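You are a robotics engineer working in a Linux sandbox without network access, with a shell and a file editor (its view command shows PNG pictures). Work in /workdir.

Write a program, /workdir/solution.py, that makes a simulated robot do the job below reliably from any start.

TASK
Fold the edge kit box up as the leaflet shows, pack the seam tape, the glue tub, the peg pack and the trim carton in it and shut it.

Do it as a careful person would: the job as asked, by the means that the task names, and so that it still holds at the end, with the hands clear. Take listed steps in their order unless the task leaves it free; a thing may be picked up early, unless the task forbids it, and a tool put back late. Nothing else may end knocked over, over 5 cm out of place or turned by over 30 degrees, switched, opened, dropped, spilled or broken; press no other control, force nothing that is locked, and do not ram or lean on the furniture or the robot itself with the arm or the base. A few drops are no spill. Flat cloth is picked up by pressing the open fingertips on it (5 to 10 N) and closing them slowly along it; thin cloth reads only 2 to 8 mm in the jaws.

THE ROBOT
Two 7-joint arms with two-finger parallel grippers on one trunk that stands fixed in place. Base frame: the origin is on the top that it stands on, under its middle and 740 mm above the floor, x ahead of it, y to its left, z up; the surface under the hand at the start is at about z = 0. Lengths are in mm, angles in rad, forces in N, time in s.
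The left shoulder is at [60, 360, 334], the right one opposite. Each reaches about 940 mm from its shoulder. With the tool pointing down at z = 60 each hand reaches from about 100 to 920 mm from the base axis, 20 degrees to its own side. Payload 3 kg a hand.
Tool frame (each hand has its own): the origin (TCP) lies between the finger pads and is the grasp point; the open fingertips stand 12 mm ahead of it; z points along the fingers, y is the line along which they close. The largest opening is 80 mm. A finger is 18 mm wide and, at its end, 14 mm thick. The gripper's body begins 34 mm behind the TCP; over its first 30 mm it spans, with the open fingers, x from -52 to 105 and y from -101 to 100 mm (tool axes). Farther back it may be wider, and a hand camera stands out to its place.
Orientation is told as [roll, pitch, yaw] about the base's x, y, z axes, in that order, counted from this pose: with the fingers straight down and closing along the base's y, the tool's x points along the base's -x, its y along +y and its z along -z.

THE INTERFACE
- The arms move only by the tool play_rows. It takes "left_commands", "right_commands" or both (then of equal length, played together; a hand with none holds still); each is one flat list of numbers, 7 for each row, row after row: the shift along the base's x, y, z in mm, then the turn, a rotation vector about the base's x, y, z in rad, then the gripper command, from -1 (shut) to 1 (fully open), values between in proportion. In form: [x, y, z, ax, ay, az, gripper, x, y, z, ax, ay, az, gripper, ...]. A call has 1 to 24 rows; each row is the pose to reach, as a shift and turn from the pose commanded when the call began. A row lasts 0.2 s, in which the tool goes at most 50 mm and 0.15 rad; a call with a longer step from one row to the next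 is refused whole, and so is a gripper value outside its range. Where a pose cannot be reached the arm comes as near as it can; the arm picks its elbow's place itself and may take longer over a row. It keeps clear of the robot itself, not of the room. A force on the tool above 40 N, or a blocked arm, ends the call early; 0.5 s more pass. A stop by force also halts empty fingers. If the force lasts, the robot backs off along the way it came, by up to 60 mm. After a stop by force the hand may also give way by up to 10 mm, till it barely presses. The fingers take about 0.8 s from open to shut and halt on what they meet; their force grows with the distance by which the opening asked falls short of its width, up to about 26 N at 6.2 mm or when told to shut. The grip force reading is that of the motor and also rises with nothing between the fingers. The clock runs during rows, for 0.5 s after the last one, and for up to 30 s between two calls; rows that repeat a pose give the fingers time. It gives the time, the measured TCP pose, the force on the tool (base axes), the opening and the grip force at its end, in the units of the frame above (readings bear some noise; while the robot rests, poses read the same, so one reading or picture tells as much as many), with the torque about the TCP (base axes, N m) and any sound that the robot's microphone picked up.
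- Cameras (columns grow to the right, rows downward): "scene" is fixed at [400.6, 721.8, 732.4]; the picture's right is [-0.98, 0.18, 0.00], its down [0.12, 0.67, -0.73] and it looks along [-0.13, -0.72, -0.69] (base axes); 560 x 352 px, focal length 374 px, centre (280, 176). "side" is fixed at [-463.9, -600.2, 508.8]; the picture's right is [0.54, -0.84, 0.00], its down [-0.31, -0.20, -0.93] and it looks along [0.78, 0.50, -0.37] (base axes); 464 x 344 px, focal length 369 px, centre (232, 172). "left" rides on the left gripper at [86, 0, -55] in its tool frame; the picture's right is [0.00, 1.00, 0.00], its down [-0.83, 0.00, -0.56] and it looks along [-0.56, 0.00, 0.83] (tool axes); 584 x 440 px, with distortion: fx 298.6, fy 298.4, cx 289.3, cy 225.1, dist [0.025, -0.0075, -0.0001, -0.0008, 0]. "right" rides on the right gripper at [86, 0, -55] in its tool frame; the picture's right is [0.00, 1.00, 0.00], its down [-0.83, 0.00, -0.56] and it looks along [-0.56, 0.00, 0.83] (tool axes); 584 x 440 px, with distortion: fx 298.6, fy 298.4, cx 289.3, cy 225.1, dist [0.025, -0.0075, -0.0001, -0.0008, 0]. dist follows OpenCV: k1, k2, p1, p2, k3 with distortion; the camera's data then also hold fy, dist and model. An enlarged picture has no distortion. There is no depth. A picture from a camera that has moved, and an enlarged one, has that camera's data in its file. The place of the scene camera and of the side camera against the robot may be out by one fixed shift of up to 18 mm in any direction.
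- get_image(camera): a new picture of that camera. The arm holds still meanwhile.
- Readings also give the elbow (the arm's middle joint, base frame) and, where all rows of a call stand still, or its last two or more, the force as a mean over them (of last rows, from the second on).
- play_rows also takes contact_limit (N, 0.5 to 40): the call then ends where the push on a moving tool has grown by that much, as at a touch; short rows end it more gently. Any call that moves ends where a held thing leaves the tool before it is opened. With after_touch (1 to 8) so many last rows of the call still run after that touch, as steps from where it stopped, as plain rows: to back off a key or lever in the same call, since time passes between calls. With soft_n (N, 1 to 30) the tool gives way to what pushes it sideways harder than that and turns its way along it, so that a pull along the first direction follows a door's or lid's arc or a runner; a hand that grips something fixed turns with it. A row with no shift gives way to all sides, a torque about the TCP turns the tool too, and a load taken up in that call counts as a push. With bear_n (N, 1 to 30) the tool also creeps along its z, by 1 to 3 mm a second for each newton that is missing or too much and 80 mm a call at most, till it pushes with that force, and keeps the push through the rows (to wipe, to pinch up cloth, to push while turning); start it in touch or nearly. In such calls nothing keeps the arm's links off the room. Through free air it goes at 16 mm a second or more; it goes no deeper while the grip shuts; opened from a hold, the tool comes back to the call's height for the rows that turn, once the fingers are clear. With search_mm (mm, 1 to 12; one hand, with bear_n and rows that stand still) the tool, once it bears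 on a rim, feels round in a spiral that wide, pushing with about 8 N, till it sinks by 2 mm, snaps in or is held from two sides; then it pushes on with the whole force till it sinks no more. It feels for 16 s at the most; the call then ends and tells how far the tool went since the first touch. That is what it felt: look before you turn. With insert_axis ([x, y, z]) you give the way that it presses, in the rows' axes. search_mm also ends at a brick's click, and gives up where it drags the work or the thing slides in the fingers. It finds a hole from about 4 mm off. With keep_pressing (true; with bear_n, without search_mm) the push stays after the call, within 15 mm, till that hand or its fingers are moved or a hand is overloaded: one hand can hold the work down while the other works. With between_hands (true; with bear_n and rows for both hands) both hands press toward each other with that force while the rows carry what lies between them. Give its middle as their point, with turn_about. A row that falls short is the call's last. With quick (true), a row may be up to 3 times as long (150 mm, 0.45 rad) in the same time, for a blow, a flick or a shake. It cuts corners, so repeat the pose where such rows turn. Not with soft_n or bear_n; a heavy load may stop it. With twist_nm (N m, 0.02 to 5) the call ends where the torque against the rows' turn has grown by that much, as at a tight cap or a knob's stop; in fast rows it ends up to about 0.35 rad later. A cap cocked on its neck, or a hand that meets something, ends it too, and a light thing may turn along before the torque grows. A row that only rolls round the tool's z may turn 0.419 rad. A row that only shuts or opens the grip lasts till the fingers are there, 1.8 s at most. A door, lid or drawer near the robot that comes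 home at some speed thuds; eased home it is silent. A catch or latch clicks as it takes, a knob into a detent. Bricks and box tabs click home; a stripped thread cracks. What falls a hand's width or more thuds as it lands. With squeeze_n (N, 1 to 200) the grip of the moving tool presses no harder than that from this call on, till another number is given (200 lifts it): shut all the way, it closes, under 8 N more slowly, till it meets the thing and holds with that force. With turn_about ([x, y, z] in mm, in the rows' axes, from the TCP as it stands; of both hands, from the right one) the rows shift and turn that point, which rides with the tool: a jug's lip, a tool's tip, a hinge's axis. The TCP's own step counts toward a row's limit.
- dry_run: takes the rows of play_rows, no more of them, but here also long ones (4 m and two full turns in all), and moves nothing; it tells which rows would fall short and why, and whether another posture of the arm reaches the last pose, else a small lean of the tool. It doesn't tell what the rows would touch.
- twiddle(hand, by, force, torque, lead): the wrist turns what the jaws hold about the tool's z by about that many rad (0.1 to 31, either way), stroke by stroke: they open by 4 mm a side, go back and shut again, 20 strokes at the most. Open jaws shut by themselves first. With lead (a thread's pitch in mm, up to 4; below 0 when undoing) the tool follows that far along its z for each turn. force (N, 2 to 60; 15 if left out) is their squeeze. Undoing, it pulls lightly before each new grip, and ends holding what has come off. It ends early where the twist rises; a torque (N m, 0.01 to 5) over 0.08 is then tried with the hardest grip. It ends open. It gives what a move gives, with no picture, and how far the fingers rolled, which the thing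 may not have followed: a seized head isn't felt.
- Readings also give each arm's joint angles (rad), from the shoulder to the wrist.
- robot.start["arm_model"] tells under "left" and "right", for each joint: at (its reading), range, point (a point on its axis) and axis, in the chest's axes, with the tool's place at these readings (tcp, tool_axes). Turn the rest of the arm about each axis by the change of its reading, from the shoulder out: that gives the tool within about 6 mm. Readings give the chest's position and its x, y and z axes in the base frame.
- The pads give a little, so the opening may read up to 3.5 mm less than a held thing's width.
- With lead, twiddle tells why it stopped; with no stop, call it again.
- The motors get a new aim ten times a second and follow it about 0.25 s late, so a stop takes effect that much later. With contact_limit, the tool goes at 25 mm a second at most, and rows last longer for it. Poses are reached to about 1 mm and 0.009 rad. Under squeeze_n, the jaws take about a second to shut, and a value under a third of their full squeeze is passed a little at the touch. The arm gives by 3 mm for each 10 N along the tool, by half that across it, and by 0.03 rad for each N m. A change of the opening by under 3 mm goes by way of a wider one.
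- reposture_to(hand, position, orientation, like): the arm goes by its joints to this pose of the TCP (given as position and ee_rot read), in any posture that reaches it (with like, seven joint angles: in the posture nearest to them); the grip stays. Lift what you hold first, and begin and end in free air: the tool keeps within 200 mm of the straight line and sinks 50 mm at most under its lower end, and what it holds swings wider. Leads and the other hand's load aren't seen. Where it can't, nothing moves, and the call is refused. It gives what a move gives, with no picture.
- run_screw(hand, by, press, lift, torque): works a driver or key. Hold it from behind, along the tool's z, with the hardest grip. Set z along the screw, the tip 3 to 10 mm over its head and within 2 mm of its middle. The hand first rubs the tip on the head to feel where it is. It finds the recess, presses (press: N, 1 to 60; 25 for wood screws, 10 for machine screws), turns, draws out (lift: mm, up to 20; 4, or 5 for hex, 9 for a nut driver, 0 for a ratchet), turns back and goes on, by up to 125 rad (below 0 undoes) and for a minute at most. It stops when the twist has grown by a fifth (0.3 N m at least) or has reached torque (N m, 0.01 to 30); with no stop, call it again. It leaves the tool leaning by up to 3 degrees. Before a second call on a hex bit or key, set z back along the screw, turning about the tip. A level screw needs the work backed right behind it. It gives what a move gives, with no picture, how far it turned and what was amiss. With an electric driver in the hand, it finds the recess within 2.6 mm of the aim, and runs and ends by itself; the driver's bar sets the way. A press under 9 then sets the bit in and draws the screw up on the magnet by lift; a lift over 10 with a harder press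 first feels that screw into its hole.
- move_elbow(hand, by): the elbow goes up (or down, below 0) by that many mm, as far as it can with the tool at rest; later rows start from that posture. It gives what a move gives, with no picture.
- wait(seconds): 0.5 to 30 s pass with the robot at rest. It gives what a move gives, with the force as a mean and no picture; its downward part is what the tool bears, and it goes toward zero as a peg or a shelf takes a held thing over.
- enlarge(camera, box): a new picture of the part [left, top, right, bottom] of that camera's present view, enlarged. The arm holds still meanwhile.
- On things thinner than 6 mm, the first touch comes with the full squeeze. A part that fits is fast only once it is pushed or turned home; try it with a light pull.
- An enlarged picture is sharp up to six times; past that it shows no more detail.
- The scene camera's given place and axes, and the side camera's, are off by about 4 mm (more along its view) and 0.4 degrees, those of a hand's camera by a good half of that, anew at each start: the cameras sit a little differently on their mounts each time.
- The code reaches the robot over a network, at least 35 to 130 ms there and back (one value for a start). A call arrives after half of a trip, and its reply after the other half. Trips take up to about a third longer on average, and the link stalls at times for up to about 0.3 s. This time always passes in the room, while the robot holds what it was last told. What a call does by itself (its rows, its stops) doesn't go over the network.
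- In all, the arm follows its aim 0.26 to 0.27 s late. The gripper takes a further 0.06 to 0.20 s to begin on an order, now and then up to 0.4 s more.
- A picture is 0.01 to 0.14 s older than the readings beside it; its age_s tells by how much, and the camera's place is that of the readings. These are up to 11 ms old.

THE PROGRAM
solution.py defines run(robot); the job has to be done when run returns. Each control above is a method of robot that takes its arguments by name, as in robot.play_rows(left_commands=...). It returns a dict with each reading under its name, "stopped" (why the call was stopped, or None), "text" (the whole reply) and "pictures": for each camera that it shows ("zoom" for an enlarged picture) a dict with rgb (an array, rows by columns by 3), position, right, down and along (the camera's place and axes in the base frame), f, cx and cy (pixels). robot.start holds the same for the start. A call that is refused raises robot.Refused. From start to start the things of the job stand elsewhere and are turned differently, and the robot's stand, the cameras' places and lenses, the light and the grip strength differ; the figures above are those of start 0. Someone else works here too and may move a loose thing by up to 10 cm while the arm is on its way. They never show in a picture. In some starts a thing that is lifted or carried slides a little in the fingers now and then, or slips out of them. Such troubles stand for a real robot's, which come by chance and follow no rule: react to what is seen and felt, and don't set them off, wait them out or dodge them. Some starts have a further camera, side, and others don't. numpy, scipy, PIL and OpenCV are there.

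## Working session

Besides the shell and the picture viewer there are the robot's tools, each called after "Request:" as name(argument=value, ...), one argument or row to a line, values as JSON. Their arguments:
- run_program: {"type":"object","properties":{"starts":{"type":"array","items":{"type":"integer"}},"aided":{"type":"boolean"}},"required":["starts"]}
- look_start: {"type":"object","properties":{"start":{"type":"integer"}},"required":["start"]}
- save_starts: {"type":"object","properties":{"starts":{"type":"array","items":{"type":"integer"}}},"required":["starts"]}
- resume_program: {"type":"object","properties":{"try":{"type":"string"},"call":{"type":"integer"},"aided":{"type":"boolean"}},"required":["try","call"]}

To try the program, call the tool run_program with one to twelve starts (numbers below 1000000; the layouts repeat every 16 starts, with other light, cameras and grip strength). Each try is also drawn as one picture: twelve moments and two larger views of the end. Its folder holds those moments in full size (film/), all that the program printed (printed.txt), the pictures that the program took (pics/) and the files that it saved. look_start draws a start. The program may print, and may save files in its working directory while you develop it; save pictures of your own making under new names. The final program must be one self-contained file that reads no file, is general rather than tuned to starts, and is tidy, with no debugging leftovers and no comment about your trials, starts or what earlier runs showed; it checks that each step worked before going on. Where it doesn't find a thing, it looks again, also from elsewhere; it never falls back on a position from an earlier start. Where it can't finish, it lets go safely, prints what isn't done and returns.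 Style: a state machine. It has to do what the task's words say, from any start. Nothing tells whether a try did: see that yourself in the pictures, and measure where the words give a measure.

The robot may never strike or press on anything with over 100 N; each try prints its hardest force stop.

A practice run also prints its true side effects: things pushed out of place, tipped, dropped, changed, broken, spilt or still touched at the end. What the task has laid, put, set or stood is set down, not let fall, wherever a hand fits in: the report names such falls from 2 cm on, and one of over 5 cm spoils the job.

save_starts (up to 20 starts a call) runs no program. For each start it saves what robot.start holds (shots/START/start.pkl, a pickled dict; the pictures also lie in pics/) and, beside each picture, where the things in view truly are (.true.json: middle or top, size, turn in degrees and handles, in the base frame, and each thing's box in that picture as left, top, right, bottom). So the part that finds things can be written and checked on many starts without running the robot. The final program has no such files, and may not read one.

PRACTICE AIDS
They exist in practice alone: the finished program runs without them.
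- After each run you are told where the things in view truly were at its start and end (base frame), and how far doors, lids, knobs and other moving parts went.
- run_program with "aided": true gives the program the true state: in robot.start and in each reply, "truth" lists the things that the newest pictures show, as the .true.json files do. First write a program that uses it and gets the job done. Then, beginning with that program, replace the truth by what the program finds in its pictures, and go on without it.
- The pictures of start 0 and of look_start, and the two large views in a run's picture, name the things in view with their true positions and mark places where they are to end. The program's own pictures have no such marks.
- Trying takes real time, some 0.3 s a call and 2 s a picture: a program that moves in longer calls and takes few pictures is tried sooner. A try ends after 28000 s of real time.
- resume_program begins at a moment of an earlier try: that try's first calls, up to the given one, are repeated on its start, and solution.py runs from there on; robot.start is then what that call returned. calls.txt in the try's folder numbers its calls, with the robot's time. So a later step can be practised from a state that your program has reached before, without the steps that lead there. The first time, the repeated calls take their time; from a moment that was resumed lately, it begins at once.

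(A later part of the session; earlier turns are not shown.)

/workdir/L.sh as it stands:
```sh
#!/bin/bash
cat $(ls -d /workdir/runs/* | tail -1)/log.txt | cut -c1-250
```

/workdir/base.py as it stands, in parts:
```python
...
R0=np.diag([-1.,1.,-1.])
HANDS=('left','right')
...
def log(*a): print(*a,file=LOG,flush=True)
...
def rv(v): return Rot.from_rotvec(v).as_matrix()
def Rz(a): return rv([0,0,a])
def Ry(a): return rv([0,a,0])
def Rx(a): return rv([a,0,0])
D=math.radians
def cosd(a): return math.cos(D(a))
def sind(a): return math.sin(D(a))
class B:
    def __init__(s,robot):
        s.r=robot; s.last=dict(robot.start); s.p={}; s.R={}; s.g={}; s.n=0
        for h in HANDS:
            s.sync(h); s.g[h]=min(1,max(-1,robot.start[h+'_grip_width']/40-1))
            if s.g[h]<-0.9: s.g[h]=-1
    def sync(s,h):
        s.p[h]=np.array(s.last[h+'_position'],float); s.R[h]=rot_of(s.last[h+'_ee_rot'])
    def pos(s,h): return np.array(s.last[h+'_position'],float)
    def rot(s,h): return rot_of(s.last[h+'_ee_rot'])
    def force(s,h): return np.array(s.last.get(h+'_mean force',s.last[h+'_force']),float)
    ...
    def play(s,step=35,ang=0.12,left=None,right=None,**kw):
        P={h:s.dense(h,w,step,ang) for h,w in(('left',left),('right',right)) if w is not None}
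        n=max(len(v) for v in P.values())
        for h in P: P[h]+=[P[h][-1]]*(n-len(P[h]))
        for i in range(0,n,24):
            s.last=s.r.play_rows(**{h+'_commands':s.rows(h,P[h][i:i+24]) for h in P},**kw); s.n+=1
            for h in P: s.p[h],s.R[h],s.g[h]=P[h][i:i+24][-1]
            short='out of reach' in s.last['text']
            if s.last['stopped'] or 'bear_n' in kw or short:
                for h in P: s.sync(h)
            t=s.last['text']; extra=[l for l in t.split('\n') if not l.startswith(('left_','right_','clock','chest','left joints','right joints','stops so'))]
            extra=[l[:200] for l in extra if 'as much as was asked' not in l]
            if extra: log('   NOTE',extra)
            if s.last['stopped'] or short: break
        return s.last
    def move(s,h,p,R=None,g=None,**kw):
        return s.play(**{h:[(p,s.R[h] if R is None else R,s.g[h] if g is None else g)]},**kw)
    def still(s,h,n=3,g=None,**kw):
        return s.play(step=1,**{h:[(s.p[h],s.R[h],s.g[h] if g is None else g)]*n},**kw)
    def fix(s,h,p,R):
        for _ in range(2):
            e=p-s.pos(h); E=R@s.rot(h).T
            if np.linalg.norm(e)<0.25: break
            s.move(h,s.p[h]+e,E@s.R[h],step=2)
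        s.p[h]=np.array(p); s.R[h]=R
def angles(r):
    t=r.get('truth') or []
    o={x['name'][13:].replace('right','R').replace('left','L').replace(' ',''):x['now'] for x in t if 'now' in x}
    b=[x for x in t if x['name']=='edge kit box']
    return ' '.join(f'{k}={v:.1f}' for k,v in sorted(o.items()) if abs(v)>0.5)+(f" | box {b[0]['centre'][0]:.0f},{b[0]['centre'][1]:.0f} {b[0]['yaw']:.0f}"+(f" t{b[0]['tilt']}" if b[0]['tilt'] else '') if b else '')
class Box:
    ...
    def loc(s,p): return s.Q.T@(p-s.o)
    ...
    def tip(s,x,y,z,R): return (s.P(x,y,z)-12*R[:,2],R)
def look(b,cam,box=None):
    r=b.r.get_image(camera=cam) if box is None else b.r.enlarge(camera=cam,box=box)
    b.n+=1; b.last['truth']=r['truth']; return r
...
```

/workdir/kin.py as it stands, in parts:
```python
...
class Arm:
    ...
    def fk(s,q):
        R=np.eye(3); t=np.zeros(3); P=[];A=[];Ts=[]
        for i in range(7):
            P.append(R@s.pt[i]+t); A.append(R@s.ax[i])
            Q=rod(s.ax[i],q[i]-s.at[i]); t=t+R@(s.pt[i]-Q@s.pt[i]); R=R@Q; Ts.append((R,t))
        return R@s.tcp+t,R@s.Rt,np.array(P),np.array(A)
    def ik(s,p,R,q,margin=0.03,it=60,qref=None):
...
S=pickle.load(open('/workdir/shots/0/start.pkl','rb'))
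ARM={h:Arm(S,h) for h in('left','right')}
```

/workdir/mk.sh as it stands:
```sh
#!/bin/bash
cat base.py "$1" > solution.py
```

```bash
cd /workdir
cat > e.py <<'EOF'
def run(robot):
    b=B(robot); X=Box(robot.start)
    b.move('right',[380,-450,300],R0,1)
    down=[0,0,-1]
    for F,st,g,lean in ((3,1,1,0),(3,3,1,0),(8,1,1,0),(8,3,1,0),(15,3,1,0),(5,6,1,0),(5,3,1,20),(5,3,1,-20)):
        R=X.R(-90,lean,90)
        b.play(left=[X.tip(0,50,60,R)+(g,),X.tip(0,50,12,R)])
        b.move('left',*X.tip(0,50,-2,R),contact_limit=2,step=1)
        b.still('left',3,bear_n=F,insert_axis=down)
        look(b,'left'); o0=Box(b.last).o; p0=b.pos('left')
        b.move('left',b.p['left']+[0,25,0],step=st,bear_n=F,insert_axis=down)
        X=Box(b.last); log(F,st*5,lean,'hand',b.pos('left')-p0,'box',X.o-o0,'F',b.force('left'),b.last['left_ft_torque'],angles(b.last))
        b.move('left',b.p['left']+[0,0,30],step=10)
EOF
./mk.sh e.py
```

```text
(no output)
```

Request:
run_program(
  starts=[1],
  aided=true,
)

```text
start 1: the program ran to its end; ended at 90 s after 51 calls; force stops 0; side effects: none; picture: runs/028_start1/film.png
truly, at the start (base frame, mm): edge kit box middle [246.0, -175.0, 2.0], turned 19.0 degrees; seam tape middle [248.0, -511.0, 10.0], turned 173.0 degrees; edge kit box inside top [245.0, -173.0, 3.0], turned 19.0 degrees; glue tub middle [141.0, -576.0, 12.0], turned -8.0 degrees; peg pack middle [412.0, -487.0, 11.0], turned 135.0 degrees; trim carton middle [255.0, -629.0, 10.0], turned 100.0 degrees; box leaflet middle [570.0, -217.0, 133.0], turned -91.0 degrees; edge kit box right back ear middle [316.0, -39.0, 2.0], turned to 0.0 degrees (shut 90.0, open 0.0); edge kit box inner wall middle [299.0, -328.0, 2.0], turned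 to 0.0 degrees (shut 90.0, open 0.0); edge kit box right side middle [351.0, -138.0, 2.0], turned to 0.0 degrees (shut 90.0, open 0.0); edge kit box wall top middle [290.0, -302.0, 2.0], turned to -0.0 degrees (shut 90.0, open 0.0); edge kit box right front ear middle [386.0, -240.0, 2.0], turned to -0.0 degrees (shut 90.0, open 0.0); edge kit box right lid wing middle [272.0, 57.0, 2.0], turned to 0.0 degrees (shut 90.0, open 0.0); edge kit box front wall middle [280.0, -275.0, 2.0], turned to -0.0 degrees (shut 90.0, open 0.0); edge kit box left front ear middle [176.0, -313.0, 2.0], turned to -0.0 degrees (shut 90.0, open 0.0); edge kit box back wall middle [211.0, -75.0, 2.0], turned to -0.0 degrees (shut 90.0, open 0.0)
truly, at the end (base frame, mm): edge kit box middle [242.0, -44.0, 2.0], turned 19.0 degrees; seam tape middle [248.0, -511.0, 10.0], turned 173.0 degrees; edge kit box inside top [242.0, -43.0, 3.0], turned 19.0 degrees; glue tub middle [141.0, -576.0, 12.0], turned -8.0 degrees; peg pack middle [412.0, -487.0, 11.0], turned 135.0 degrees; trim carton middle [255.0, -629.0, 10.0], turned 100.0 degrees; edge kit box back wall middle [207.0, 56.0, 2.0], turned to -0.0 degrees (shut 90.0, open 0.0); edge kit box right back ear middle [312.0, 92.0, 2.0], turned to 0.1 degrees (shut 90.0, open 0.0); edge kit box right side middle [347.0, -8.0, 2.0], turned to 0.2 degrees (shut 90.0, open 0.0); edge kit box left back ear middle [103.0, 19.0, 2.0], turned to 0.2 degrees (shut 90.0, open 0.0); edge kit box left side middle [137.0, -81.0, 2.0], turned to 0.2 degrees (shut 90.0, open 0.0); edge kit box lid middle [174.0, 151.0, 2.0], turned to 0.0 degrees (shut 90.0, open 0.0); edge kit box front wall middle [277.0, -145.0, 2.0], turned to 0.0 degrees (shut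 90.0, open 0.0); edge kit box right lid wing middle [268.0, 187.0, 2.0], turned to 0.0 degrees (shut 90.0, open 0.0); edge kit box left lid wing middle [78.0, 121.0, 2.0], turned to 0.0 degrees (shut 90.0, open 0.0); edge kit box wall top middle [287.0, -171.0, 2.0], turned to 0.0 degrees (shut 90.0, open 0.0)
truly, parts that move: edge kit box right back ear turns from 90 (shut) to 0 (open) degrees: 0 at the start, 0 to 0.2 on the way, 0.1 at the end; edge kit box inner wall turns from 90 (shut) to 0 (open) degrees: 0 at the start, 0 to 0 on the way, 0 at the end; edge kit box right side turns from 90 (shut) to 0 (open) degrees: 0 at the start, 0 to 0.2 on the way, 0.2 at the end; edge kit box wall top turns from 90 (shut) to 0 (open) degrees: -0 at the start, -0 to -0 on the way, 0 at the end; edge kit box right front ear turns from 90 (shut) to 0 (open) degrees: -0 at the start, -0 to -0 on the way, -0 at the end; edge kit box right lid wing turns from 90 (shut) to 0 (open) degrees: 0 at the start, 0 to 0 on the way, 0 at the end; edge kit box front wall turns from 90 (shut) to 0 (open) degrees: -0 at the start, -0 to 0.2 on the way, 0 at the end; edge kit box left front ear turns from 90 (shut) to 0 (open) degrees: -0 at the start, -0 to -0 on the way, -0 at the end
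```

```bash
cd /workdir; ./L.sh
```

```text
3 5 0 hand [ 0.3 25.   0.1] box [-1. 13.  0.] F [ 0.2 -1.2  1.4] [-0.01, 0.01, 0.01]  | box 245,-162 19
3 15 0 hand [ 0.4 24.8  0. ] box [1. 9. 0.] F [ 0.4 -1.4  3.8] [-0.01, 0.01, 0.05]  | box 246,-153 19
8 5 0 hand [ 0.4 25.3  0.2] box [-1. 21.  0.] F [ 0.9 -3.8  7.7] [-0.04, 0.01, 0.08]  | box 245,-132 19
8 15 0 hand [ 0.7 22.4  0.1] box [ 0. 17.  0.] F [-0.5 -2.8  8.3] [-0.02, -0.04, -0.01]  | box 245,-115 19
15 15 0 hand [ 0.8 20.8  0.1] box [ 0. 18.  0.] F [ 0.2 -5.6 15.2] [-0.01, -0.06, -0.01]  | box 244,-96 19
5 30 0 hand [-0.3 24.8  0.1] box [ 0. 10.  0.] F [ 1.3 -1.9  5.7] [-0.05, -0.06, -0.02]  | box 244,-83 19
5 15 20 hand [ 0.  24.5  0. ] box [ 0. 21.  0.] F [ 0.1 -2.   5. ] [-0.01, -0.05, -0.03]  | box 243,-61 19
5 15 -20 hand [-0.4 24.8 -0.1] box [ 0. 16.  0.] F [-0.3 -1.4  3.3] [0.0, -0.03, -0.02]  | box 242,-45 19
```

```bash
cd /workdir
cat >> base.py <<'EOF'
# ---------- geometry
def mir(P): return [(-x,y) for x,y in P][::-1]
_E=[(89.5,78.5),(134,78.5),(134,114),(124,134),(89.5,134)]
_W=[(81.5,135),(95,140),(106,150),(115,163),(121.5,180),(121.5,260),(81.5,277)]
def rect(x0,x1,y0,y1): return [(x0,y0),(x1,y0),(x1,y1),(x0,y1)]
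PAN={'base':(None,None,None,rect(-86.5,86.5,-81.5,81.5)),
 'right side':('base',(86.5,0),(1,0),rect(86.5,135.5,-78.5,78.5)),'left side':('base',(-86.5,0),(-1,0),rect(-135.5,-86.5,-78.5,78.5)),
 'right back ear':('right side',(0,78.5),(0,1),_E),'left back ear':('left side',(0,78.5),(0,1),mir(_E)),
 'right front ear':('right side',(0,-78.5),(0,-1),[(x,-y) for x,y in _E]),'left front ear':('left side',(0,-78.5),(0,-1),[(-x,-y) for x,y in _E]),
 'front wall':('base',(0,-81.5),(0,-1),rect(-87,87,-130.5,-81.5)),'wall top':('front wall',(0,-130.5),(0,-1),rect(-84,84,-137.4,-130.5)),
 'inner wall':('wall top',(0,-137.4),(0,-1),[(-81,-184),(81,-184),(83,-137.4),(-83,-137.4)]),
 'back wall':('base',(0,81.5),(0,1),rect(-86.5,86.5,81.5,130.5)),'lid':('back wall',(0,130.5),(0,1),rect(-81.5,81.5,130.5,283.4)),
 'right lid wing':('lid',(81.5,0),(1,0),_W),'left lid wing':('lid',(-81.5,0),(-1,0),mir(_W)),
 'lid flap':('lid',(0,283.4),(0,1),[(-77,283.4),(77,283.4),(65,323.4),(-65,323.4)])}
def frames(A):
    T={'base':(np.eye(3),np.zeros(3))}
    for n,(par,h,u,_) in PAN.items():
        if par:
            h=np.array([*h,1.5]); Q=rv(np.array([u[1],-u[0],0])*D(A.get(n,0))); R,t=T[par]; T[n]=(R@Q,t+R@(h-Q@h))
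    return T
def outline(n,step=5):
    P=np.array(PAN[n][3],float); o=[]
    for a,b in zip(P,np.roll(P,-1,0)):
        k=max(1,int(np.linalg.norm(b-a)/step)); o+=[a+(b-a)*i/k for i in range(k)]
    return np.c_[np.array(o),np.full(len(o),1.5)]
OUT={n:outline(n) for n in PAN}
HB={'body':((0,0,-67),(20,102,33)),'mid':((0,0,-72),(31,55,28)),'small':((-40,0,-61),(12,18,19)),'cam':((90,0,-62),(15,18,18)),'brk':((50,0,-76),(30,8,12))}
def hand_sdf(P,p,R):
    L=(P-p)@R; o={}
    for n,(c,h) in HB.items():
        q=np.abs(L-c)-h; o[n]=(np.linalg.norm(np.maximum(q,0),axis=1)+np.minimum(q.max(1),0)).min()
    o['wrist']=(np.linalg.norm(L-np.c_[np.zeros((len(L),2)),np.clip(L[:,2],-225,-135)],axis=1)-46).min()
    n=min(o,key=o.get); return o[n],n
def _hp():
    o=[]
    for c,h in HB.values():
        g=[np.linspace(-v,v,max(2,int(v/6)+1)) for v in h]; G=np.array(np.meshgrid(*g)).reshape(3,-1).T
        o.append(G[(np.abs(np.abs(G)-h)<1e-6).sum(1)>=2]+c)
    o.append([(46*math.cos(a),46*math.sin(a),z) for a in np.arange(0,6.28,0.4) for z in range(-260,-100,25)])
    return np.vstack(o)
HP=_hp()
KNOWN={}
def remember(r):
    for x in r.get('truth') or []:
        if 'now' in x: KNOWN[x['name'][13:]]=x['now']
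def clearance(b,X):
    remember(b.last); T=frames(KNOWN); s=''
    H={h:(b.pos(h),b.rot(h)) for h in HANDS}
    for h,o in(HANDS,HANDS[::-1]):
        d,n=hand_sdf(HP@H[o][1].T+H[o][0],*H[h])
        if d<12: s+=f' !{h}.{n}-hand {d:.0f}'
        for pn in PAN:
            d,n=hand_sdf((OUT[pn]@T[pn][0].T+T[pn][1])@X.Q.T+X.o,*H[h])
            if d<4: s+=f' !{h[0]}.{n}-{pn} {d-1.5:.0f}'
    return s
def short(A):
    ab=lambda n:''.join(w[0] for w in n.split()).upper() if n not in('lid',) else 'LID'
    return ' '.join(f'{ab(k)}={v:.0f}' for k,v in A.items() if abs(v)>1.5)
T00=time.time()
def rep(b,X,tag,hs=HANDS):
    f=lambda v:'('+','.join(f'{x:.1f}' for x in v)+')'
    c=clearance(b,X); bx=[x for x in b.last.get('truth') or [] if x['name']=='edge kit box']
    log(f'{b.n} t{b.last["clock"]:.0f}/{time.time()-T00:.0f}',tag,*[h[0].upper()+f(X.loc(b.pos(h)+12*b.rot(h)[:,2]))+' F'+f(X.Q.T@b.force(h)) for h in hs],'|',short({k:KNOWN[k] for k in PAN if k in KNOWN}),
        f"| {bx[0]['centre'][0]:.0f},{bx[0]['centre'][1]:.0f},{bx[0]['yaw']:.0f}"+(f" t{bx[0]['tilt']}" if bx[0]['tilt'] else '') if bx else '',c)
def true_box(r):
    remember(r); X=Box(r); T=frames(KNOWN); a=[];w=[]
    C={'right side':(111,0),'left side':(-111,0),'front wall':(0,-106),'back wall':(0,106),'lid':(0,207),'wall top':(0,-134),'lid flap':(0,303.4)}
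    for x in r['truth']:
        n=x['name'][13:]
        if x['name']=='edge kit box': a.append((0,0)); w.append(x['centre'][:2])
        elif n in C: a.append((T[n][0]@[*C[n],1.5]+T[n][1])[:2]); w.append(x['centre'][:2])
    if len(a)>2:
        a=np.array(a,float); w=np.array(w,float); a0=a-a.mean(0); w0=w-w.mean(0)
        X.yaw=math.atan2((a0[:,0]*w0[:,1]-a0[:,1]*w0[:,0]).sum(),(a0*w0).sum()); X.Q=Rz(X.yaw); X.o=np.r_[w.mean(0),0]-X.Q@np.r_[a.mean(0),0]
    return X
def wait(b,t): b.last=b.r.wait(seconds=t); b.n+=1
DOWN=[0,0,-1]
EOF
cat > steps.py <<'EOF'
class Fail(Exception): pass
def hold(b,X,h,x,y,R,z=3,F=25,high=110):
    b.play(**{h:[X.tip(x,y,high,R)+(-1,),X.tip(x,y,z+10,R)]})
    b.move(h,*X.tip(x,y,z-8,R),contact_limit=3,step=2)
    b.still(h,4,bear_n=F,keep_pressing=True,insert_axis=DOWN); rep(b,X,'hold',[h])
def up(b,h,z):
    b.sync(h); b.move(h,[*b.p[h][:2],z],step=20)
class Crease:
    """frame on a hinge: u outward, v along, z up"""
    def __init__(s,X,x,y,deg,cam_in,w,m=1):
        s.o=X.P(x,y,0); s.Q=X.Q@Rz(D(deg)); s.base=R0 if cam_in else Rz(math.pi)@R0; s.m=m; s.g=w/40-1
        s.half=w/2+12.3; s.ax=[float(v) for v in -s.Q[:,0]]
    def corner(s,k): return s.base.T@np.array([-8.5,k*s.m*s.half,-12])
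    def pose(s,k,p,yaw=0,roll=0,lean=0):
        R=s.Q@Rz(D(yaw*s.m))@Rx(D(roll*s.m))@Ry(D(lean))@s.base
        return (s.o+s.Q@np.array(p,float)-R@s.corner(k),R,s.g)
    def where(s,b,h,k): return s.Q.T@(b.pos(h)+b.rot(h)@s.corner(k)-s.o)
def lift(b,X,h,C,L,plan,F0=8,high=110):
    v=C.m*C.half; ya=math.degrees(2.7/C.half); ro=math.degrees(2.3/C.half); kw=dict(insert_axis=C.ax)
    b.play(**{h:[C.pose(1,[L+6,v,high],ya),C.pose(1,[L+6,v,7],ya)]})
    P=C.pose(1,[L+4,v,1.0],ya,-0.5); b.move(h,*P,step=1.5); b.fix(h,*P[:2])
    b.move(h,b.p[h]-10*C.Q[:,0],step=0.8,contact_limit=2.5)
    b.still(h,5,bear_n=F0,**kw); a=C.where(b,h,1); rep(b,X,f'edge {a}',[h])
    a=a+[0,0,4.5]
    b.play(**{h:[C.pose(1,a,ya,ro-0.5),C.pose(1,a,0,ro-0.5)]},step=1,ang=0.016*52/C.half,bear_n=F0,**kw)
    a=C.where(b,h,-1); th=math.degrees(4.5/L)
    b.move(h,*C.pose(-1,a,-ya,ro-0.5),step=1,ang=0.018*52/C.half,bear_n=F0,**kw); a0=C.where(b,h,-1); rep(b,X,f'handover {a0}',[h])
    for t,F,st in plan:
        n=4; pts=[b.p[h]+C.Q@[L*(cosd(u)-cosd(th)),0,L*(sind(u)-sind(th))] for u in np.linspace(th,t,n+1)[1:]]; th=t
        b.play(**{h:[(p,b.R[h]) for p in pts]},step=st,bear_n=F,**kw); a=C.where(b,h,-1); rep(b,X,f'lift {t} {a}',[h])
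        if b.force(h)@C.Q[:,0]<1.2: raise Fail('lift')
    return a0[0]-L
def fold_pose(C,L,t,du,d=10,lean_max=20):
    lam=float(np.clip((t-60)/78*lean_max,0,lean_max))
    if t<=90+lam: p=np.array([L*cosd(t)+1.5*sind(t)-d*sind(lam),0,1.5+L*sind(t)-1.5*cosd(t)-d*cosd(lam)])
    else: p=np.array([(L-d)*cosd(t)+1.5*sind(t),0,1.5+(L-d)*sind(t)-1.5*cosd(t)])
    return C.pose(0,p+[du,0,0],lean=lam)
def side(b,X,s):
    hold(b,X,'left',-30*s,45,X.R(0 if s>0 else -180,12,90))
    C=Crease(X,86.5*s,-20,0 if s>0 else 180,True,80,m=s)
    du=lift(b,X,'right',C,49,((14,11,1.3),(35,12,2)))
    b.play(right=[fold_pose(C,49,t,du,d=min(10,5+(t-45)/8)) for t in range(45,141,5)],step=5); wait(b,7); rep(b,X,'over')
    b.play(right=[fold_pose(C,49,t,du) for t in range(135,59,-15)],step=8); rep(b,X,'let go',['right'])
    up(b,'right',150); b.move('right',X.P(0,-200,200)); up(b,'left',150)
def ear_pose(X,sx,sy,f,z,off=0,w=45):
    e=np.array([-sx*sind(f),sy*cosd(f)]); n=np.array([sx*cosd(f),sy*sind(f)])
    r=44 if f<=90 else 32+(f-90)/10
    c=np.array([86.5*sx,78.5*sy])+r*e+(1.5+off)*n
    pad=c[0]-(sx*12.3 if f>90 else 0)
    return X.tip(pad-sx*w/2,c[1]+sy*8.5,z,X.R(-90*sy))+(w/40-1,)
def ear(b,X,h,sx,sy,top):
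    z=lambda f:float(np.interp(f,[60,95],[8,31]))
    P=ear_pose(X,sx,sy,0,8,18); b.play(**{h:[(P[0]+[0,0,75],)+P[1:],P]})
    for a,c in((0,45),(45,90),(90,top)):
        b.play(**{h:[ear_pose(X,sx,sy,f,z(f)) for f in np.linspace(a,c,10)]},step=5); rep(b,X,f'ear {c}',[h])
    wait(b,5)
    b.play(**{h:[ear_pose(X,sx,sy,f,31) for f in np.linspace(top,60,8)]},step=10); up(b,h,100); rep(b,X,'let go')
EOF
cat > mk.sh <<'EOF'
#!/bin/bash
cat base.py steps.py "$1" > solution.py; python -c "import ast;ast.parse(open('solution.py').read())"
EOF
cat > e.py <<'EOF'
def run(robot):
    b=B(robot); X=true_box(robot.start)
    b.play(left=[([300,150,300],X.R(0),-1)],right=[([300,-200,300],X.R(0),1)])
    look(b,'right'); X=true_box(b.last)
    side(b,X,1); X=true_box(b.last)
    b.play(left=[(X.P(30,100,250),X.R(-90),-1),(X.P(30,100,250),X.R(-179),-1)],right=[(X.P(0,-200,250),X.R(90),1),(X.P(-100,-150,250),X.R(179),1)],ang=0.14)
    side(b,X,-1)
    b.play(left=[(X.P(0,60,150),X.R(-90),-1)],right=[(X.P(0,-160,200),X.R(90),1)],ang=0.14)
    look(b,'right'); X=true_box(b.last)
    hold(b,X,'left',0,35,X.R(-90,10,90),z=9)
    X=true_box(b.last); ear(b,X,'right',1,-1,135)
    X=true_box(b.last); ear(b,X,'right',-1,-1,135)
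    b.move('right',X.P(0,-200,180)); look(b,'right')
EOF
./mk.sh e.py
```

```text
(no output)
```

Request:
run_program(
  starts=[13],
  aided=true,
)

```text
start 13: the program crashed; ended at 27 s after 14 calls; force stops 0; side effects: none; picture: runs/029_start13/film.png
truly, at the start (base frame, mm): edge kit box middle [248.0, 110.0, 2.0], turned -3.0 degrees; seam tape middle [357.0, -331.0, 10.0], turned -104.0 degrees; edge kit box inside top [248.0, 111.0, 3.0], turned -3.0 degrees; glue tub middle [120.0, -241.0, 12.0], turned 35.0 degrees; peg pack middle [468.0, -205.0, 11.0], turned 139.0 degrees; trim carton middle [295.0, -225.0, 10.0], turned -98.0 degrees; fabric bolt middle [464.0, -480.0, 20.0], turned -89.0 degrees; box leaflet middle [577.0, 152.0, 133.0], turned -91.0 degrees; edge kit box right front ear middle [353.0, -4.0, 2.0], turned to -0.0 degrees (shut 90.0, open 0.0); edge kit box right side middle [359.0, 104.0, 2.0], turned to 0.0 degrees (shut 90.0, open 0.0)
truly, at the end (base frame, mm): edge kit box middle [194.0, 119.0, 2.0], turned -9.0 degrees; seam tape middle [357.0, -331.0, 10.0], turned -104.0 degrees; edge kit box inside top [195.0, 120.0, 3.0], turned -9.0 degrees; glue tub middle [120.0, -241.0, 12.0], turned 35.0 degrees; peg pack middle [468.0, -205.0, 11.0], turned 139.0 degrees; trim carton middle [295.0, -225.0, 10.0], turned -98.0 degrees; edge kit box right side middle [304.0, 100.0, 2.0], turned to -0.0 degrees (shut 90.0, open 0.0); edge kit box right front ear middle [286.0, -5.0, 2.0], turned to 0.0 degrees (shut 90.0, open 0.0); edge kit box right back ear middle [321.0, 205.0, 2.0], turned to 0.0 degrees (shut 90.0, open 0.0); edge kit box front wall middle [177.0, 14.0, 2.0], turned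 to 0.0 degrees (shut 90.0, open 0.0); edge kit box back wall middle [212.0, 224.0, 2.0], turned to -0.0 degrees (shut 90.0, open 0.0); edge kit box wall top middle [172.0, -14.0, 2.0], turned to -0.0 degrees (shut 90.0, open 0.0); edge kit box inner wall middle [168.0, -41.0, 2.0], turned to -0.0 degrees (shut 90.0, open 0.0); edge kit box left side middle [85.0, 137.0, 2.0], turned to 0.0 degrees (shut 90.0, open 0.0); edge kit box left back ear middle [102.0, 241.0, 2.0], turned to 0.0 degrees (shut 90.0, open 0.0); edge kit box lid middle [228.0, 323.0, 2.0], turned to 0.0 degrees (shut 90.0, open 0.0)
truly, parts that move: edge kit box right front ear turns from 90 (shut) to 0 (open) degrees: -0 at the start, -0 to -0 on the way, 0 at the end; edge kit box right side turns from 90 (shut) to 0 (open) degrees: 0 at the start, 0 to 0 on the way, -0 at the end; edge kit box back wall turns from 90 (shut) to 0 (open) degrees: -0 at the start, -0 to -0 on the way, -0 at the end; edge kit box right back ear turns from 90 (shut) to 0 (open) degrees: 0 at the start, 0 to 0 on the way, 0 at the end; edge kit box front wall turns from 90 (shut) to 0 (open) degrees: -0 at the start, -0 to -0 on the way, 0 at the end; edge kit box inner wall turns from 90 (shut) to 0 (open) degrees: 0 at the start, 0 to 0 on the way, -0 at the end; edge kit box left side turns from 90 (shut) to 0 (open) degrees: 0 at the start, 0 to 0 on the way, 0 at the end; edge kit box lid turns from 90 (shut) to 0 (open) degrees: 0 at the start, 0 to 0 on the way, 0 at the end
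Traceback (most recent call last):
  File "solution.py", line 235, in run
    side(b,X,1); X=true_box(b.last)
    ~~~~^^^^^^^
  File "solution.py", line 214, in side
    du=lift(b,X,'right',C,49,((14,11,1.3),(35,12,2)))
  File "solution.py", line 204, in lift
    if b.force(h)@C.Q[:,0]<1.2: raise Fail('lift')
                                ^^^^^^^^^^^^^^^^^^
<run_path>.Fail: lift
```

```bash
cd /workdir; ./L.sh
```

```text
   NOTE ['left hand out of reach, approached as far as the arm can: row 6 (row 6: joint 2, 4 at its end (1 is at the shoulder); short by 36.0 mm and 0.035 rad)']
   NOTE ['left hand out of reach, approached as far as the arm can: row 5 (row 5: joint 2, 4 at its end (1 is at the shoulder); short by 3.0 mm and 0.0 rad)']
   NOTE ['left hand out of reach, approached as far as the arm can: row 4 (row 4: joint 4 at its end (1 is at the shoulder); short by 0.0 mm and 0.0 rad)']
5 t10/14 hold L(-5.3,41.1,133.1) F(0.6,-0.4,-0.4) |  | 248,110,-3 
11 t22/31 edge [28.1 52.   0.4] R(125.5,-19.9,0.9) F(0.0,-0.2,0.3) |  | 226,113,-4 
13 t25/37 handover [ -6.  -52.4   1.5] R(91.8,-20.7,3.3) F(0.1,-0.1,0.0) |  | 199,118,-9 
14 t27/40 lift 14 [-32.8 -52.4   8.7] R(65.0,-20.6,10.5) F(-1.0,-0.1,-0.2) |  | 194,119,-9  !left.body-hand 2 !right.wrist-hand -3
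```

```bash
cd /workdir; python - <<'EOF'
s=open('base.py').read()
s=s.replace("            if s.last['stopped'] or short: break\n","            if short and STRICT[0]: raise RuntimeError('reach')\n            if s.last['stopped'] or short: break\n").replace("class B:","STRICT=[True]\nclass B:")
open('base.py','w').write(s)
EOF
cat >> steps.py <<'EOF'
def drag(b,X,h,goal,yaw,at=(0,106),gain=1.12,F=15):
    R=X.R(-90 if h=='left' else 90); p0=X.tip(*at,3,R)[0]
    b.play(**{h:[X.tip(*at,100,R)+(1,),X.tip(*at,13,R)]})
    b.move(h,*X.tip(*at,-4,R),contact_limit=3,step=2); b.still(h,3,bear_n=F,insert_axis=DOWN)
    d=np.r_[goal,0]+Rz(D(yaw))@[*at,0]-X.P(*at,0); turn=(D(yaw)-X.yaw)*gain
    b.move(h,b.p[h]+d*gain,Rz(turn)@b.R[h],step=3.5,ang=0.03,bear_n=F,insert_axis=DOWN); rep(b,X,'dragged',[h]); up(b,h,120)
def safe(f):
    def run(robot):
        b=B(robot)
        try: f(b)
        except (Fail,RuntimeError) as e: log('FAILED',e)
    return run
EOF
cat > e.py <<'EOF'
@safe
def run(b):
    X=true_box(b.last)
    b.play(left=[([300,50,300],X.R(-90),1)],right=[([380,-330,300],X.R(30),1)])
    look(b,'left'); X=true_box(b.last)
    drag(b,X,'left',(265,0),0)
    look(b,'left'); X=true_box(b.last)
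    b.play(left=[(X.P(-10,50,200),X.R(0),-1)],right=[(X.P(100,-150,250),X.R(0),1)],ang=0.14)
    look(b,'right'); X=true_box(b.last)
    side(b,X,1); X=true_box(b.last)
    b.play(left=[(X.P(30,70,200),X.R(-90),-1),(X.P(30,70,200),X.R(-179),-1)],right=[(X.P(0,-180,250),X.R(90),1),(X.P(-110,-100,250),X.R(179),1)],ang=0.14)
    look(b,'right'); X=true_box(b.last)
    side(b,X,-1)
    b.play(left=[(X.P(0,60,150),X.R(-90),-1)],right=[(X.P(0,-130,200),X.R(90),1)],ang=0.14)
    look(b,'right'); X=true_box(b.last)
    hold(b,X,'left',0,35,X.R(-90,10,90),z=9)
    X=true_box(b.last); ear(b,X,'right',1,-1,135)
    X=true_box(b.last); ear(b,X,'right',-1,-1,135)
    b.move('right',X.P(0,-130,180)); look(b,'right')
EOF
sed -i "s/b.move('right',X.P(0,-200,200)); up/b.move('right',X.P(60*s,-130,200)); up/" steps.py
./mk.sh e.py
```

```text
(no output)
```

Request:
run_program(
  starts=[1],
  aided=true,
)

```text
start 1: the program ran to its end; ended at 69 s after 30 calls; force stops 1, the hardest at 40 N; side effects: none; picture: runs/030_start1/film.png
truly, at the start (base frame, mm): edge kit box middle [246.0, -175.0, 2.0], turned 19.0 degrees; seam tape middle [248.0, -511.0, 10.0], turned 173.0 degrees; edge kit box inside top [245.0, -173.0, 3.0], turned 19.0 degrees; glue tub middle [141.0, -576.0, 12.0], turned -8.0 degrees; peg pack middle [412.0, -487.0, 11.0], turned 135.0 degrees; trim carton middle [255.0, -629.0, 10.0], turned 100.0 degrees; box leaflet middle [570.0, -217.0, 133.0], turned -91.0 degrees; edge kit box right back ear middle [316.0, -39.0, 2.0], turned to 0.0 degrees (shut 90.0, open 0.0); edge kit box inner wall middle [299.0, -328.0, 2.0], turned to 0.0 degrees (shut 90.0, open 0.0); edge kit box right side middle [351.0, -138.0, 2.0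], turned to 0.0 degrees (shut 90.0, open 0.0); edge kit box wall top middle [290.0, -302.0, 2.0], turned to -0.0 degrees (shut 90.0, open 0.0); edge kit box right front ear middle [386.0, -240.0, 2.0], turned to -0.0 degrees (shut 90.0, open 0.0); edge kit box right lid wing middle [272.0, 57.0, 2.0], turned to 0.0 degrees (shut 90.0, open 0.0); edge kit box front wall middle [280.0, -275.0, 2.0], turned to -0.0 degrees (shut 90.0, open 0.0); edge kit box left front ear middle [176.0, -313.0, 2.0], turned to -0.0 degrees (shut 90.0, open 0.0); edge kit box back wall middle [211.0, -75.0, 2.0], turned to -0.0 degrees (shut 90.0, open 0.0)
truly, at the end (base frame, mm): edge kit box middle [245.0, -164.0, 2.0], turned 17.0 degrees; seam tape middle [248.0, -511.0, 10.0], turned 173.0 degrees; edge kit box inside top [244.0, -162.0, 3.0], turned 17.0 degrees; glue tub middle [141.0, -576.0, 12.0], turned -8.0 degrees; peg pack middle [412.0, -487.0, 11.0], turned 135.0 degrees; trim carton middle [255.0, -629.0, 10.0], turned 100.0 degrees; edge kit box right back ear middle [300.0, -36.0, 26.0], turned to -0.6 degrees (shut 90.0, open 0.0); edge kit box right side middle [330.0, -137.0, 26.0], turned to 82.2 degrees (shut 90.0, open 0.0); edge kit box back wall middle [213.0, -62.0, 2.0], turned to 0.0 degrees (shut 90.0, open 0.0); edge kit box lid middle [184.0, 34.0, 2.0], turned to -0.0 degrees (shut 90.0, open 0.0); edge kit box left back ear middle [108.0, -95.0, 2.0], turned to 0.2 degrees (shut 90.0, open 0.0); edge kit box right lid wing middle [279.0, 67.0, 2.0], turned to 0.1 degrees (shut 90.0, open 0.0); edge kit box left side middle [138.0, -196.0, 2.0], turned to 0.1 degrees (shut 90.0, open 0.0); edge kit box inner wall middle [292.0, -318.0, 2.0], turned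 to -0.0 degrees (shut 90.0, open 0.0); edge kit box right front ear middle [362.0, -240.0, 26.0], turned to -0.6 degrees (shut 90.0, open 0.0); edge kit box wall top middle [284.0, -292.0, 2.0], turned to -0.0 degrees (shut 90.0, open 0.0)
truly, parts that move: edge kit box right back ear turns from 90 (shut) to 0 (open) degrees: 0 at the start, -11.2 to 0.5 on the way, -0.6 at the end; edge kit box inner wall turns from 90 (shut) to 0 (open) degrees: 0 at the start, 0 to 0 on the way, -0 at the end; edge kit box right side turns from 90 (shut) to 0 (open) degrees: 0 at the start, 0 to 139.9 on the way, 82.2 at the end; edge kit box wall top turns from 90 (shut) to 0 (open) degrees: -0 at the start, -0 to -0 on the way, -0 at the end; edge kit box right front ear turns from 90 (shut) to 0 (open) degrees: -0 at the start, -11.2 to -0 on the way, -0.6 at the end; edge kit box right lid wing turns from 90 (shut) to 0 (open) degrees: 0 at the start, 0 to 0.1 on the way, 0.1 at the end; edge kit box front wall turns from 90 (shut) to 0 (open) degrees: -0 at the start, -0 to 0.1 on the way, 0.1 at the end; edge kit box left front ear turns from 90 (shut) to 0 (open) degrees: -0 at the start, -0 to -0 on the way, -0 at the end
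```

```bash
cd /workdir; ./L.sh
```

```text
   NOTE ['stopped in row 7 (left hand): the force on the tool passed its limit at 40 N (the readings are from after the stop); the commanded pose is now the measured one']
6 t13/20 dragged L(9.1,117.4,3.4) F(1.0,0.2,1.3) |  | 247,-163,18 
13 t26/38 hold L(-28.6,44.7,3.7) F(0.6,4.6,18.8) |  | 247,-163,18 
19 t36/57 edge [48.5 51.9  1. ] R(145.2,-20.1,1.4) F(5.4,0.0,-0.2) |  | 247,-163,18 
21 t39/65 handover [ 47.1 -53.3   1.8] R(143.7,-21.3,3.7) F(6.2,-3.2,-1.0) | RS=5 | 246,-164,18 
22 t41/69 lift 14 [ 44.5 -54.5   8.7] R(141.3,-22.6,10.7) F(8.5,-4.5,-2.5) | RS=13 | 245,-165,17 
23 t44/74 lift 35 [ 36.4 -54.5  26.6] R(133.3,-22.6,28.5) F(8.6,-5.6,1.6) | RS=36 | 245,-165,17 
   NOTE ['the right forearm leant on something, up to 16 N']
25 t55/95 over L(-31.0,43.3,3.6) F(-3.2,4.2,23.5) R(62.2,-18.5,25.2) F(4.2,-0.1,6.0) | RS=140 RBE=-11 RFE=-11 | 245,-165,17  !left.body-hand -6 !right.cam-hand -0
   NOTE ['the right forearm leant on something, up to 16 N']
26 t58/100 let go R(114.5,-17.5,31.3) F(0.1,0.2,-0.2) | RS=82 | 244,-165,17  !left.mid-hand 11
   NOTE ["right hand out of reach, approached as far as the arm can: row 14 (row 14: the arm would meet the robot's body; short by 4.0 mm and 0.052 rad)"]
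FAILED reach
```

```bash
cd /workdir; cat > plan.py <<'EOF'
import os; os.chdir('/workdir/tmp')
import sys; sys.path.insert(0,'/workdir')
exec(open('/workdir/base.py').read()); exec(open('/workdir/steps.py').read())
from kin import ARM
def mkbox(x,y,d):
    X=Box.__new__(Box); X.o=np.array([x,y,0.]); X.yaw=D(d); X.Q=Rz(X.yaw); return X
def solve(h,p,R):
    A=ARM[h]; sg=1 if h=='right' else -1; best=None
    a=math.atan2(p[1]+360*sg,p[0]-60); yw=math.atan2(-R[1,0],-R[0,0])
    for k in(-1,0,1):
        q7=sg*(a-yw)+2*math.pi*k
        if not -4.0<q7<2.5: continue
        q=np.array([sg*a,0.2,0,2.3,0,0.6,np.clip(q7,-3.6,2.05)])
        for _ in range(2):
            ref=q.copy(); ref[2]=0; q,e=A.ik(p,R,q,qref=ref,margin=0.01)
        q,e=A.ik(p,R,q,margin=0.01,qref=q)
        if best is None or e<best[1]: best=(q,e)
    return best
def skel(h,q):
    x,R,P,A=ARM[h].fk(q); W=P[4]; F=x-207*R[:,2]
    seg=lambda a,b:np.linspace(a,b,12)
    return np.vstack([seg(P[0]-[0,0,300],P[0]),seg(P[0],P[3]),seg(P[3],W),seg(W,F),seg(F-30*R[:,2],x-110*R[:,2])])
def check(X,L,Rr,A={},tag=''):
    H={'left':L,'right':Rr}; s=tag; S={}
    for h in HANDS:
        if H[h] is None: continue
        q,e=solve(h,H[h][0],H[h][1]); S[h]=skel(h,q); m=np.minimum(q-ARM[h].rng[:,0],ARM[h].rng[:,1]-q)
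        s+=f' | {h[0]} e{e:.0f} j{m.argmin()+1}:{m.min():.2f}'
        T=frames(A); o=[]
        for pn in PAN:
            d,n=hand_sdf((OUT[pn]@T[pn][0].T+T[pn][1])@X.Q.T+X.o,*H[h][:2]); o.append((d-1.5,n,pn))
        d=min(o); s+=f' {d[1]}-{d[2]} {d[0]:.0f}'
        P=HP@H[h][1].T+H[h][0]; s+=f' pole {np.hypot(P[:,0],P[:,1]+15).min():.0f} xmax {(P[:,0]-P[:,2]*0.577).max():.0f}'
    if len(S)==2:
        d=min(hand_sdf(HP@H[o][1].T+H[o][0],*H[h][:2]) for h,o in(HANDS,HANDS[::-1]))
        s+=f' | hands {d[0]:.0f} {d[1]} arms {np.linalg.norm(S["left"][:,None]-S["right"][None],axis=2).min():.0f}'
    print(s)
EOF
cat > tmp/p1.py <<'EOF'
exec(open('/workdir/plan.py').read())
X=mkbox(221,-198,16); check(X,X.tip(-51,40,5,X.R(-90,20,90)),X.tip(68.7,-41,65,X.R(90)),tag='refused026')
X=mkbox(245,-165,17); C=Crease(X,86.5,-20,0,True,80); check(X,X.tip(-30,45,4,X.R(0,12,90)),fold_pose(C,49,140,0),tag='touch030')
for cx,cy in((250,0),(275,0)):
  X=mkbox(cx,cy,0)
  for s in(1,-1):
    for xh,lh,tw,lm in((45,10,90,20),(45,10,90+30*s,25),(50,5,90,25)):
        L=X.tip(-xh*s,45,4,X.R(0 if s>0 else -180,lh,tw)); C=Crease(X,86.5*s,-20,0 if s>0 else 180,True,80,m=s)
        n='right side' if s>0 else 'left side'
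        for t in(5,100,140): check(X,L,fold_pose(C,49,t,0,lean_max=lm,d=10 if t>10 else 3),{'right side':82,n:t},f'{cx} s{s} {xh,lh,tw,lm} t{t}')
EOF
python tmp/p1.py
```

```text
refused026 | l e0 j6:0.38 cam-lid 22 pole 108 xmax 228 | r e150 j4:0.34 body-base 108 pole 288 xmax 338 | hands 42 small arms 215
touch030 | l e0 j7:0.49 body-back wall 29 pole 144 xmax 220 | r e0 j4:0.33 small-right side 55 pole 280 xmax 350 | hands -4 body arms 156
250 s1 (45, 10, 90, 20) t5 | l e0 j4:0.14 body-back wall 32 pole 113 xmax 226 | r e0 j4:0.61 body-right side 40 pole 289 xmax 414 | hands 50 cam arms 206
250 s1 (45, 10, 90, 20) t100 | l e0 j4:0.14 body-back wall 32 pole 113 xmax 226 | r e0 j4:0.54 body-right side 35 pole 243 xmax 349 | hands 12 mid arms 178
250 s1 (45, 10, 90, 20) t140 | l e0 j4:0.14 body-back wall 32 pole 113 xmax 226 | r e0 j4:0.60 body-right side 42 pole 236 xmax 350 | hands 10 mid arms 176
250 s1 (45, 10, 120, 25) t5 | l e0 j4:0.14 body-lid 32 pole 108 xmax 218 | r e0 j4:0.61 body-right side 40 pole 289 xmax 414 | hands 53 cam arms 214
250 s1 (45, 10, 120, 25) t100 | l e0 j4:0.14 body-lid 32 pole 108 xmax 218 | r e0 j4:0.57 body-right side 35 pole 246 xmax 352 | hands 21 mid arms 191
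250 s1 (45, 10, 120, 25) t140 | l e0 j4:0.14 body-lid 32 pole 108 xmax 218 | r e0 j4:0.65 body-right side 43 pole 244 xmax 356 | hands 19 mid arms 192
250 s1 (50, 5, 90, 25) t5 | l e0 j4:0.17 body-back wall 40 pole 106 xmax 220 | r e0 j4:0.61 body-right side 40 pole 289 xmax 414 | hands 50 cam arms 197
250 s1 (50, 5, 90, 25) t100 | l e0 j4:0.17 body-back wall 40 pole 106 xmax 220 | r e0 j4:0.57 body-right side 35 pole 246 xmax 352 | hands 15 mid arms 177
250 s1 (50, 5, 90, 25) t140 | l e0 j4:0.17 body-back wall 40 pole 106 xmax 220 | r e0 j4:0.65 body-right side 43 pole 244 xmax 356 | hands 13 mid arms 183
250 s-1 (45, 10, 90, 20) t5 | l e0 j4:0.28 mid-right back ear 16 pole 248 xmax 368 | r e0 j4:0.21 body-left side 40 pole 54 xmax 178 | hands 50 cam arms 205
250 s-1 (45, 10, 90, 20) t100 | l e0 j4:0.28 mid-right back ear 16 pole 248 xmax 368 | r e0 j4:0.25 body-left side 35 pole 70 xmax 192 | hands 12 mid arms 178
250 s-1 (45, 10, 90, 20) t140 | l e0 j4:0.28 mid-right back ear 16 pole 248 xmax 368 | r e0 j4:0.34 body-left side 42 pole 48 xmax 199 | hands 10 mid arms 176
250 s-1 (45, 10, 60, 25) t5 | l e0 j4:0.33 mid-right back ear 11 pole 253 xmax 377 | r e0 j4:0.21 body-left side 40 pole 54 xmax 178 | hands 53 cam arms 195
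250 s-1 (45, 10, 60, 25) t100 | l e0 j4:0.33 mid-right back ear 11 pole 253 xmax 377 | r e0 j4:0.27 body-left side 35 pole 59 xmax 187 | hands 21 mid arms 182
250 s-1 (45, 10, 60, 25) t140 | l e0 j4:0.33 mid-right back ear 11 pole 253 xmax 377 | r e0 j4:0.35 body-left side 43 pole 28 xmax 187 | hands 19 mid arms 192
250 s-1 (50, 5, 90, 25) t5 | l e0 j4:0.32 mid-right back ear 12 pole 252 xmax 371 | r e0 j4:0.21 body-left side 40 pole 54 xmax 178 | hands 50 cam arms 198
250 s-1 (50, 5, 90, 25) t100 | l e0 j4:0.32 mid-right back ear 12 pole 252 xmax 371 | r e0 j4:0.27 body-left side 35 pole 59 xmax 187 | hands 15 mid arms 180
250 s-1 (50, 5, 90, 25) t140 | l e0 j4:0.32 mid-right back ear 12 pole 252 xmax 371 | r e0 j4:0.35 body-left side 43 pole 28 xmax 187 | hands 13 mid arms 183
275 s1 (45, 10, 90, 20) t5 | l e0 j4:0.18 body-back wall 32 pole 135 xmax 251 | r e0 j4:0.67 body-right side 40 pole 314 xmax 439 | hands 50 cam arms 203
275 s1 (45, 10, 90, 20) t100 | l e0 j4:0.18 body-back wall 32 pole 135 xmax 251 | r e0 j4:0.60 body-right side 35 pole 268 xmax 374 | hands 12 mid arms 178
275 s1 (45, 10, 90, 20) t140 | l e0 j4:0.18 body-back wall 32 pole 135 xmax 251 | r e0 j4:0.66 body-right side 42 pole 261 xmax 375 | hands 10 mid arms 176
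275 s1 (45, 10, 120, 25) t5 | l e0 j4:0.17 body-lid 32 pole 130 xmax 243 | r e0 j4:0.67 body-right side 40 pole 314 xmax 439 | hands 53 cam arms 211
275 s1 (45, 10, 120, 25) t100 | l e0 j4:0.17 body-lid 32 pole 130 xmax 243 | r e0 j4:0.62 body-right side 35 pole 271 xmax 377 | hands 21 mid arms 191
275 s1 (45, 10, 120, 25) t140 | l e0 j4:0.17 body-lid 32 pole 130 xmax 243 | r e0 j4:0.71 body-right side 43 pole 269 xmax 381 | hands 19 mid arms 192
275 s1 (50, 5, 90, 25) t5 | l e0 j4:0.20 body-back wall 40 pole 129 xmax 245 | r e0 j4:0.67 body-right side 40 pole 314 xmax 439 | hands 50 cam arms 194
275 s1 (50, 5, 90, 25) t100 | l e0 j4:0.20 body-back wall 40 pole 129 xmax 245 | r e0 j4:0.62 body-right side 35 pole 271 xmax 377 | hands 15 mid arms 175
275 s1 (50, 5, 90, 25) t140 | l e0 j4:0.20 body-back wall 40 pole 129 xmax 245 | r e0 j4:0.71 body-right side 43 pole 269 xmax 381 | hands 13 mid arms 183
275 s-1 (45, 10, 90, 20) t5 | l e0 j4:0.33 mid-right back ear 16 pole 273 xmax 393 | r e0 j4:0.22 body-left side 40 pole 79 xmax 203 | hands 50 cam arms 199
275 s-1 (45, 10, 90, 20) t100 | l e0 j4:0.33 mid-right back ear 16 pole 273 xmax 393 | r e0 j4:0.26 body-left side 35 pole 95 xmax 217 | hands 12 mid arms 178
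275 s-1 (45, 10, 90, 20) t140 | l e0 j4:0.33 mid-right back ear 16 pole 273 xmax 393 | r e0 j4:0.37 body-left side 42 pole 73 xmax 224 | hands 10 mid arms 176
275 s-1 (45, 10, 60, 25) t5 | l e0 j4:0.38 mid-right back ear 11 pole 278 xmax 402 | r e0 j4:0.22 body-left side 40 pole 79 xmax 203 | hands 53 cam arms 189
275 s-1 (45, 10, 60, 25) t100 | l e0 j4:0.38 mid-right back ear 11 pole 278 xmax 402 | r e0 j4:0.28 body-left side 35 pole 84 xmax 212 | hands 21 mid arms 177
275 s-1 (45, 10, 60, 25) t140 | l e0 j4:0.38 mid-right back ear 11 pole 278 xmax 402 | r e0 j4:0.38 body-left side 43 pole 53 xmax 212 | hands 19 mid arms 189
275 s-1 (50, 5, 90, 25) t5 | l e0 j4:0.37 mid-right back ear 12 pole 277 xmax 396 | r e0 j4:0.22 body-left side 40 pole 79 xmax 203 | hands 50 cam arms 193
275 s-1 (50, 5, 90, 25) t100 | l e0 j4:0.37 mid-right back ear 12 pole 277 xmax 396 | r e0 j4:0.28 body-left side 35 pole 84 xmax 212 | hands 15 mid arms 179
275 s-1 (50, 5, 90, 25) t140 | l e0 j4:0.37 mid-right back ear 12 pole 277 xmax 396 | r e0 j4:0.38 body-left side 43 pole 53 xmax 212 | hands 13 mid arms 183
```

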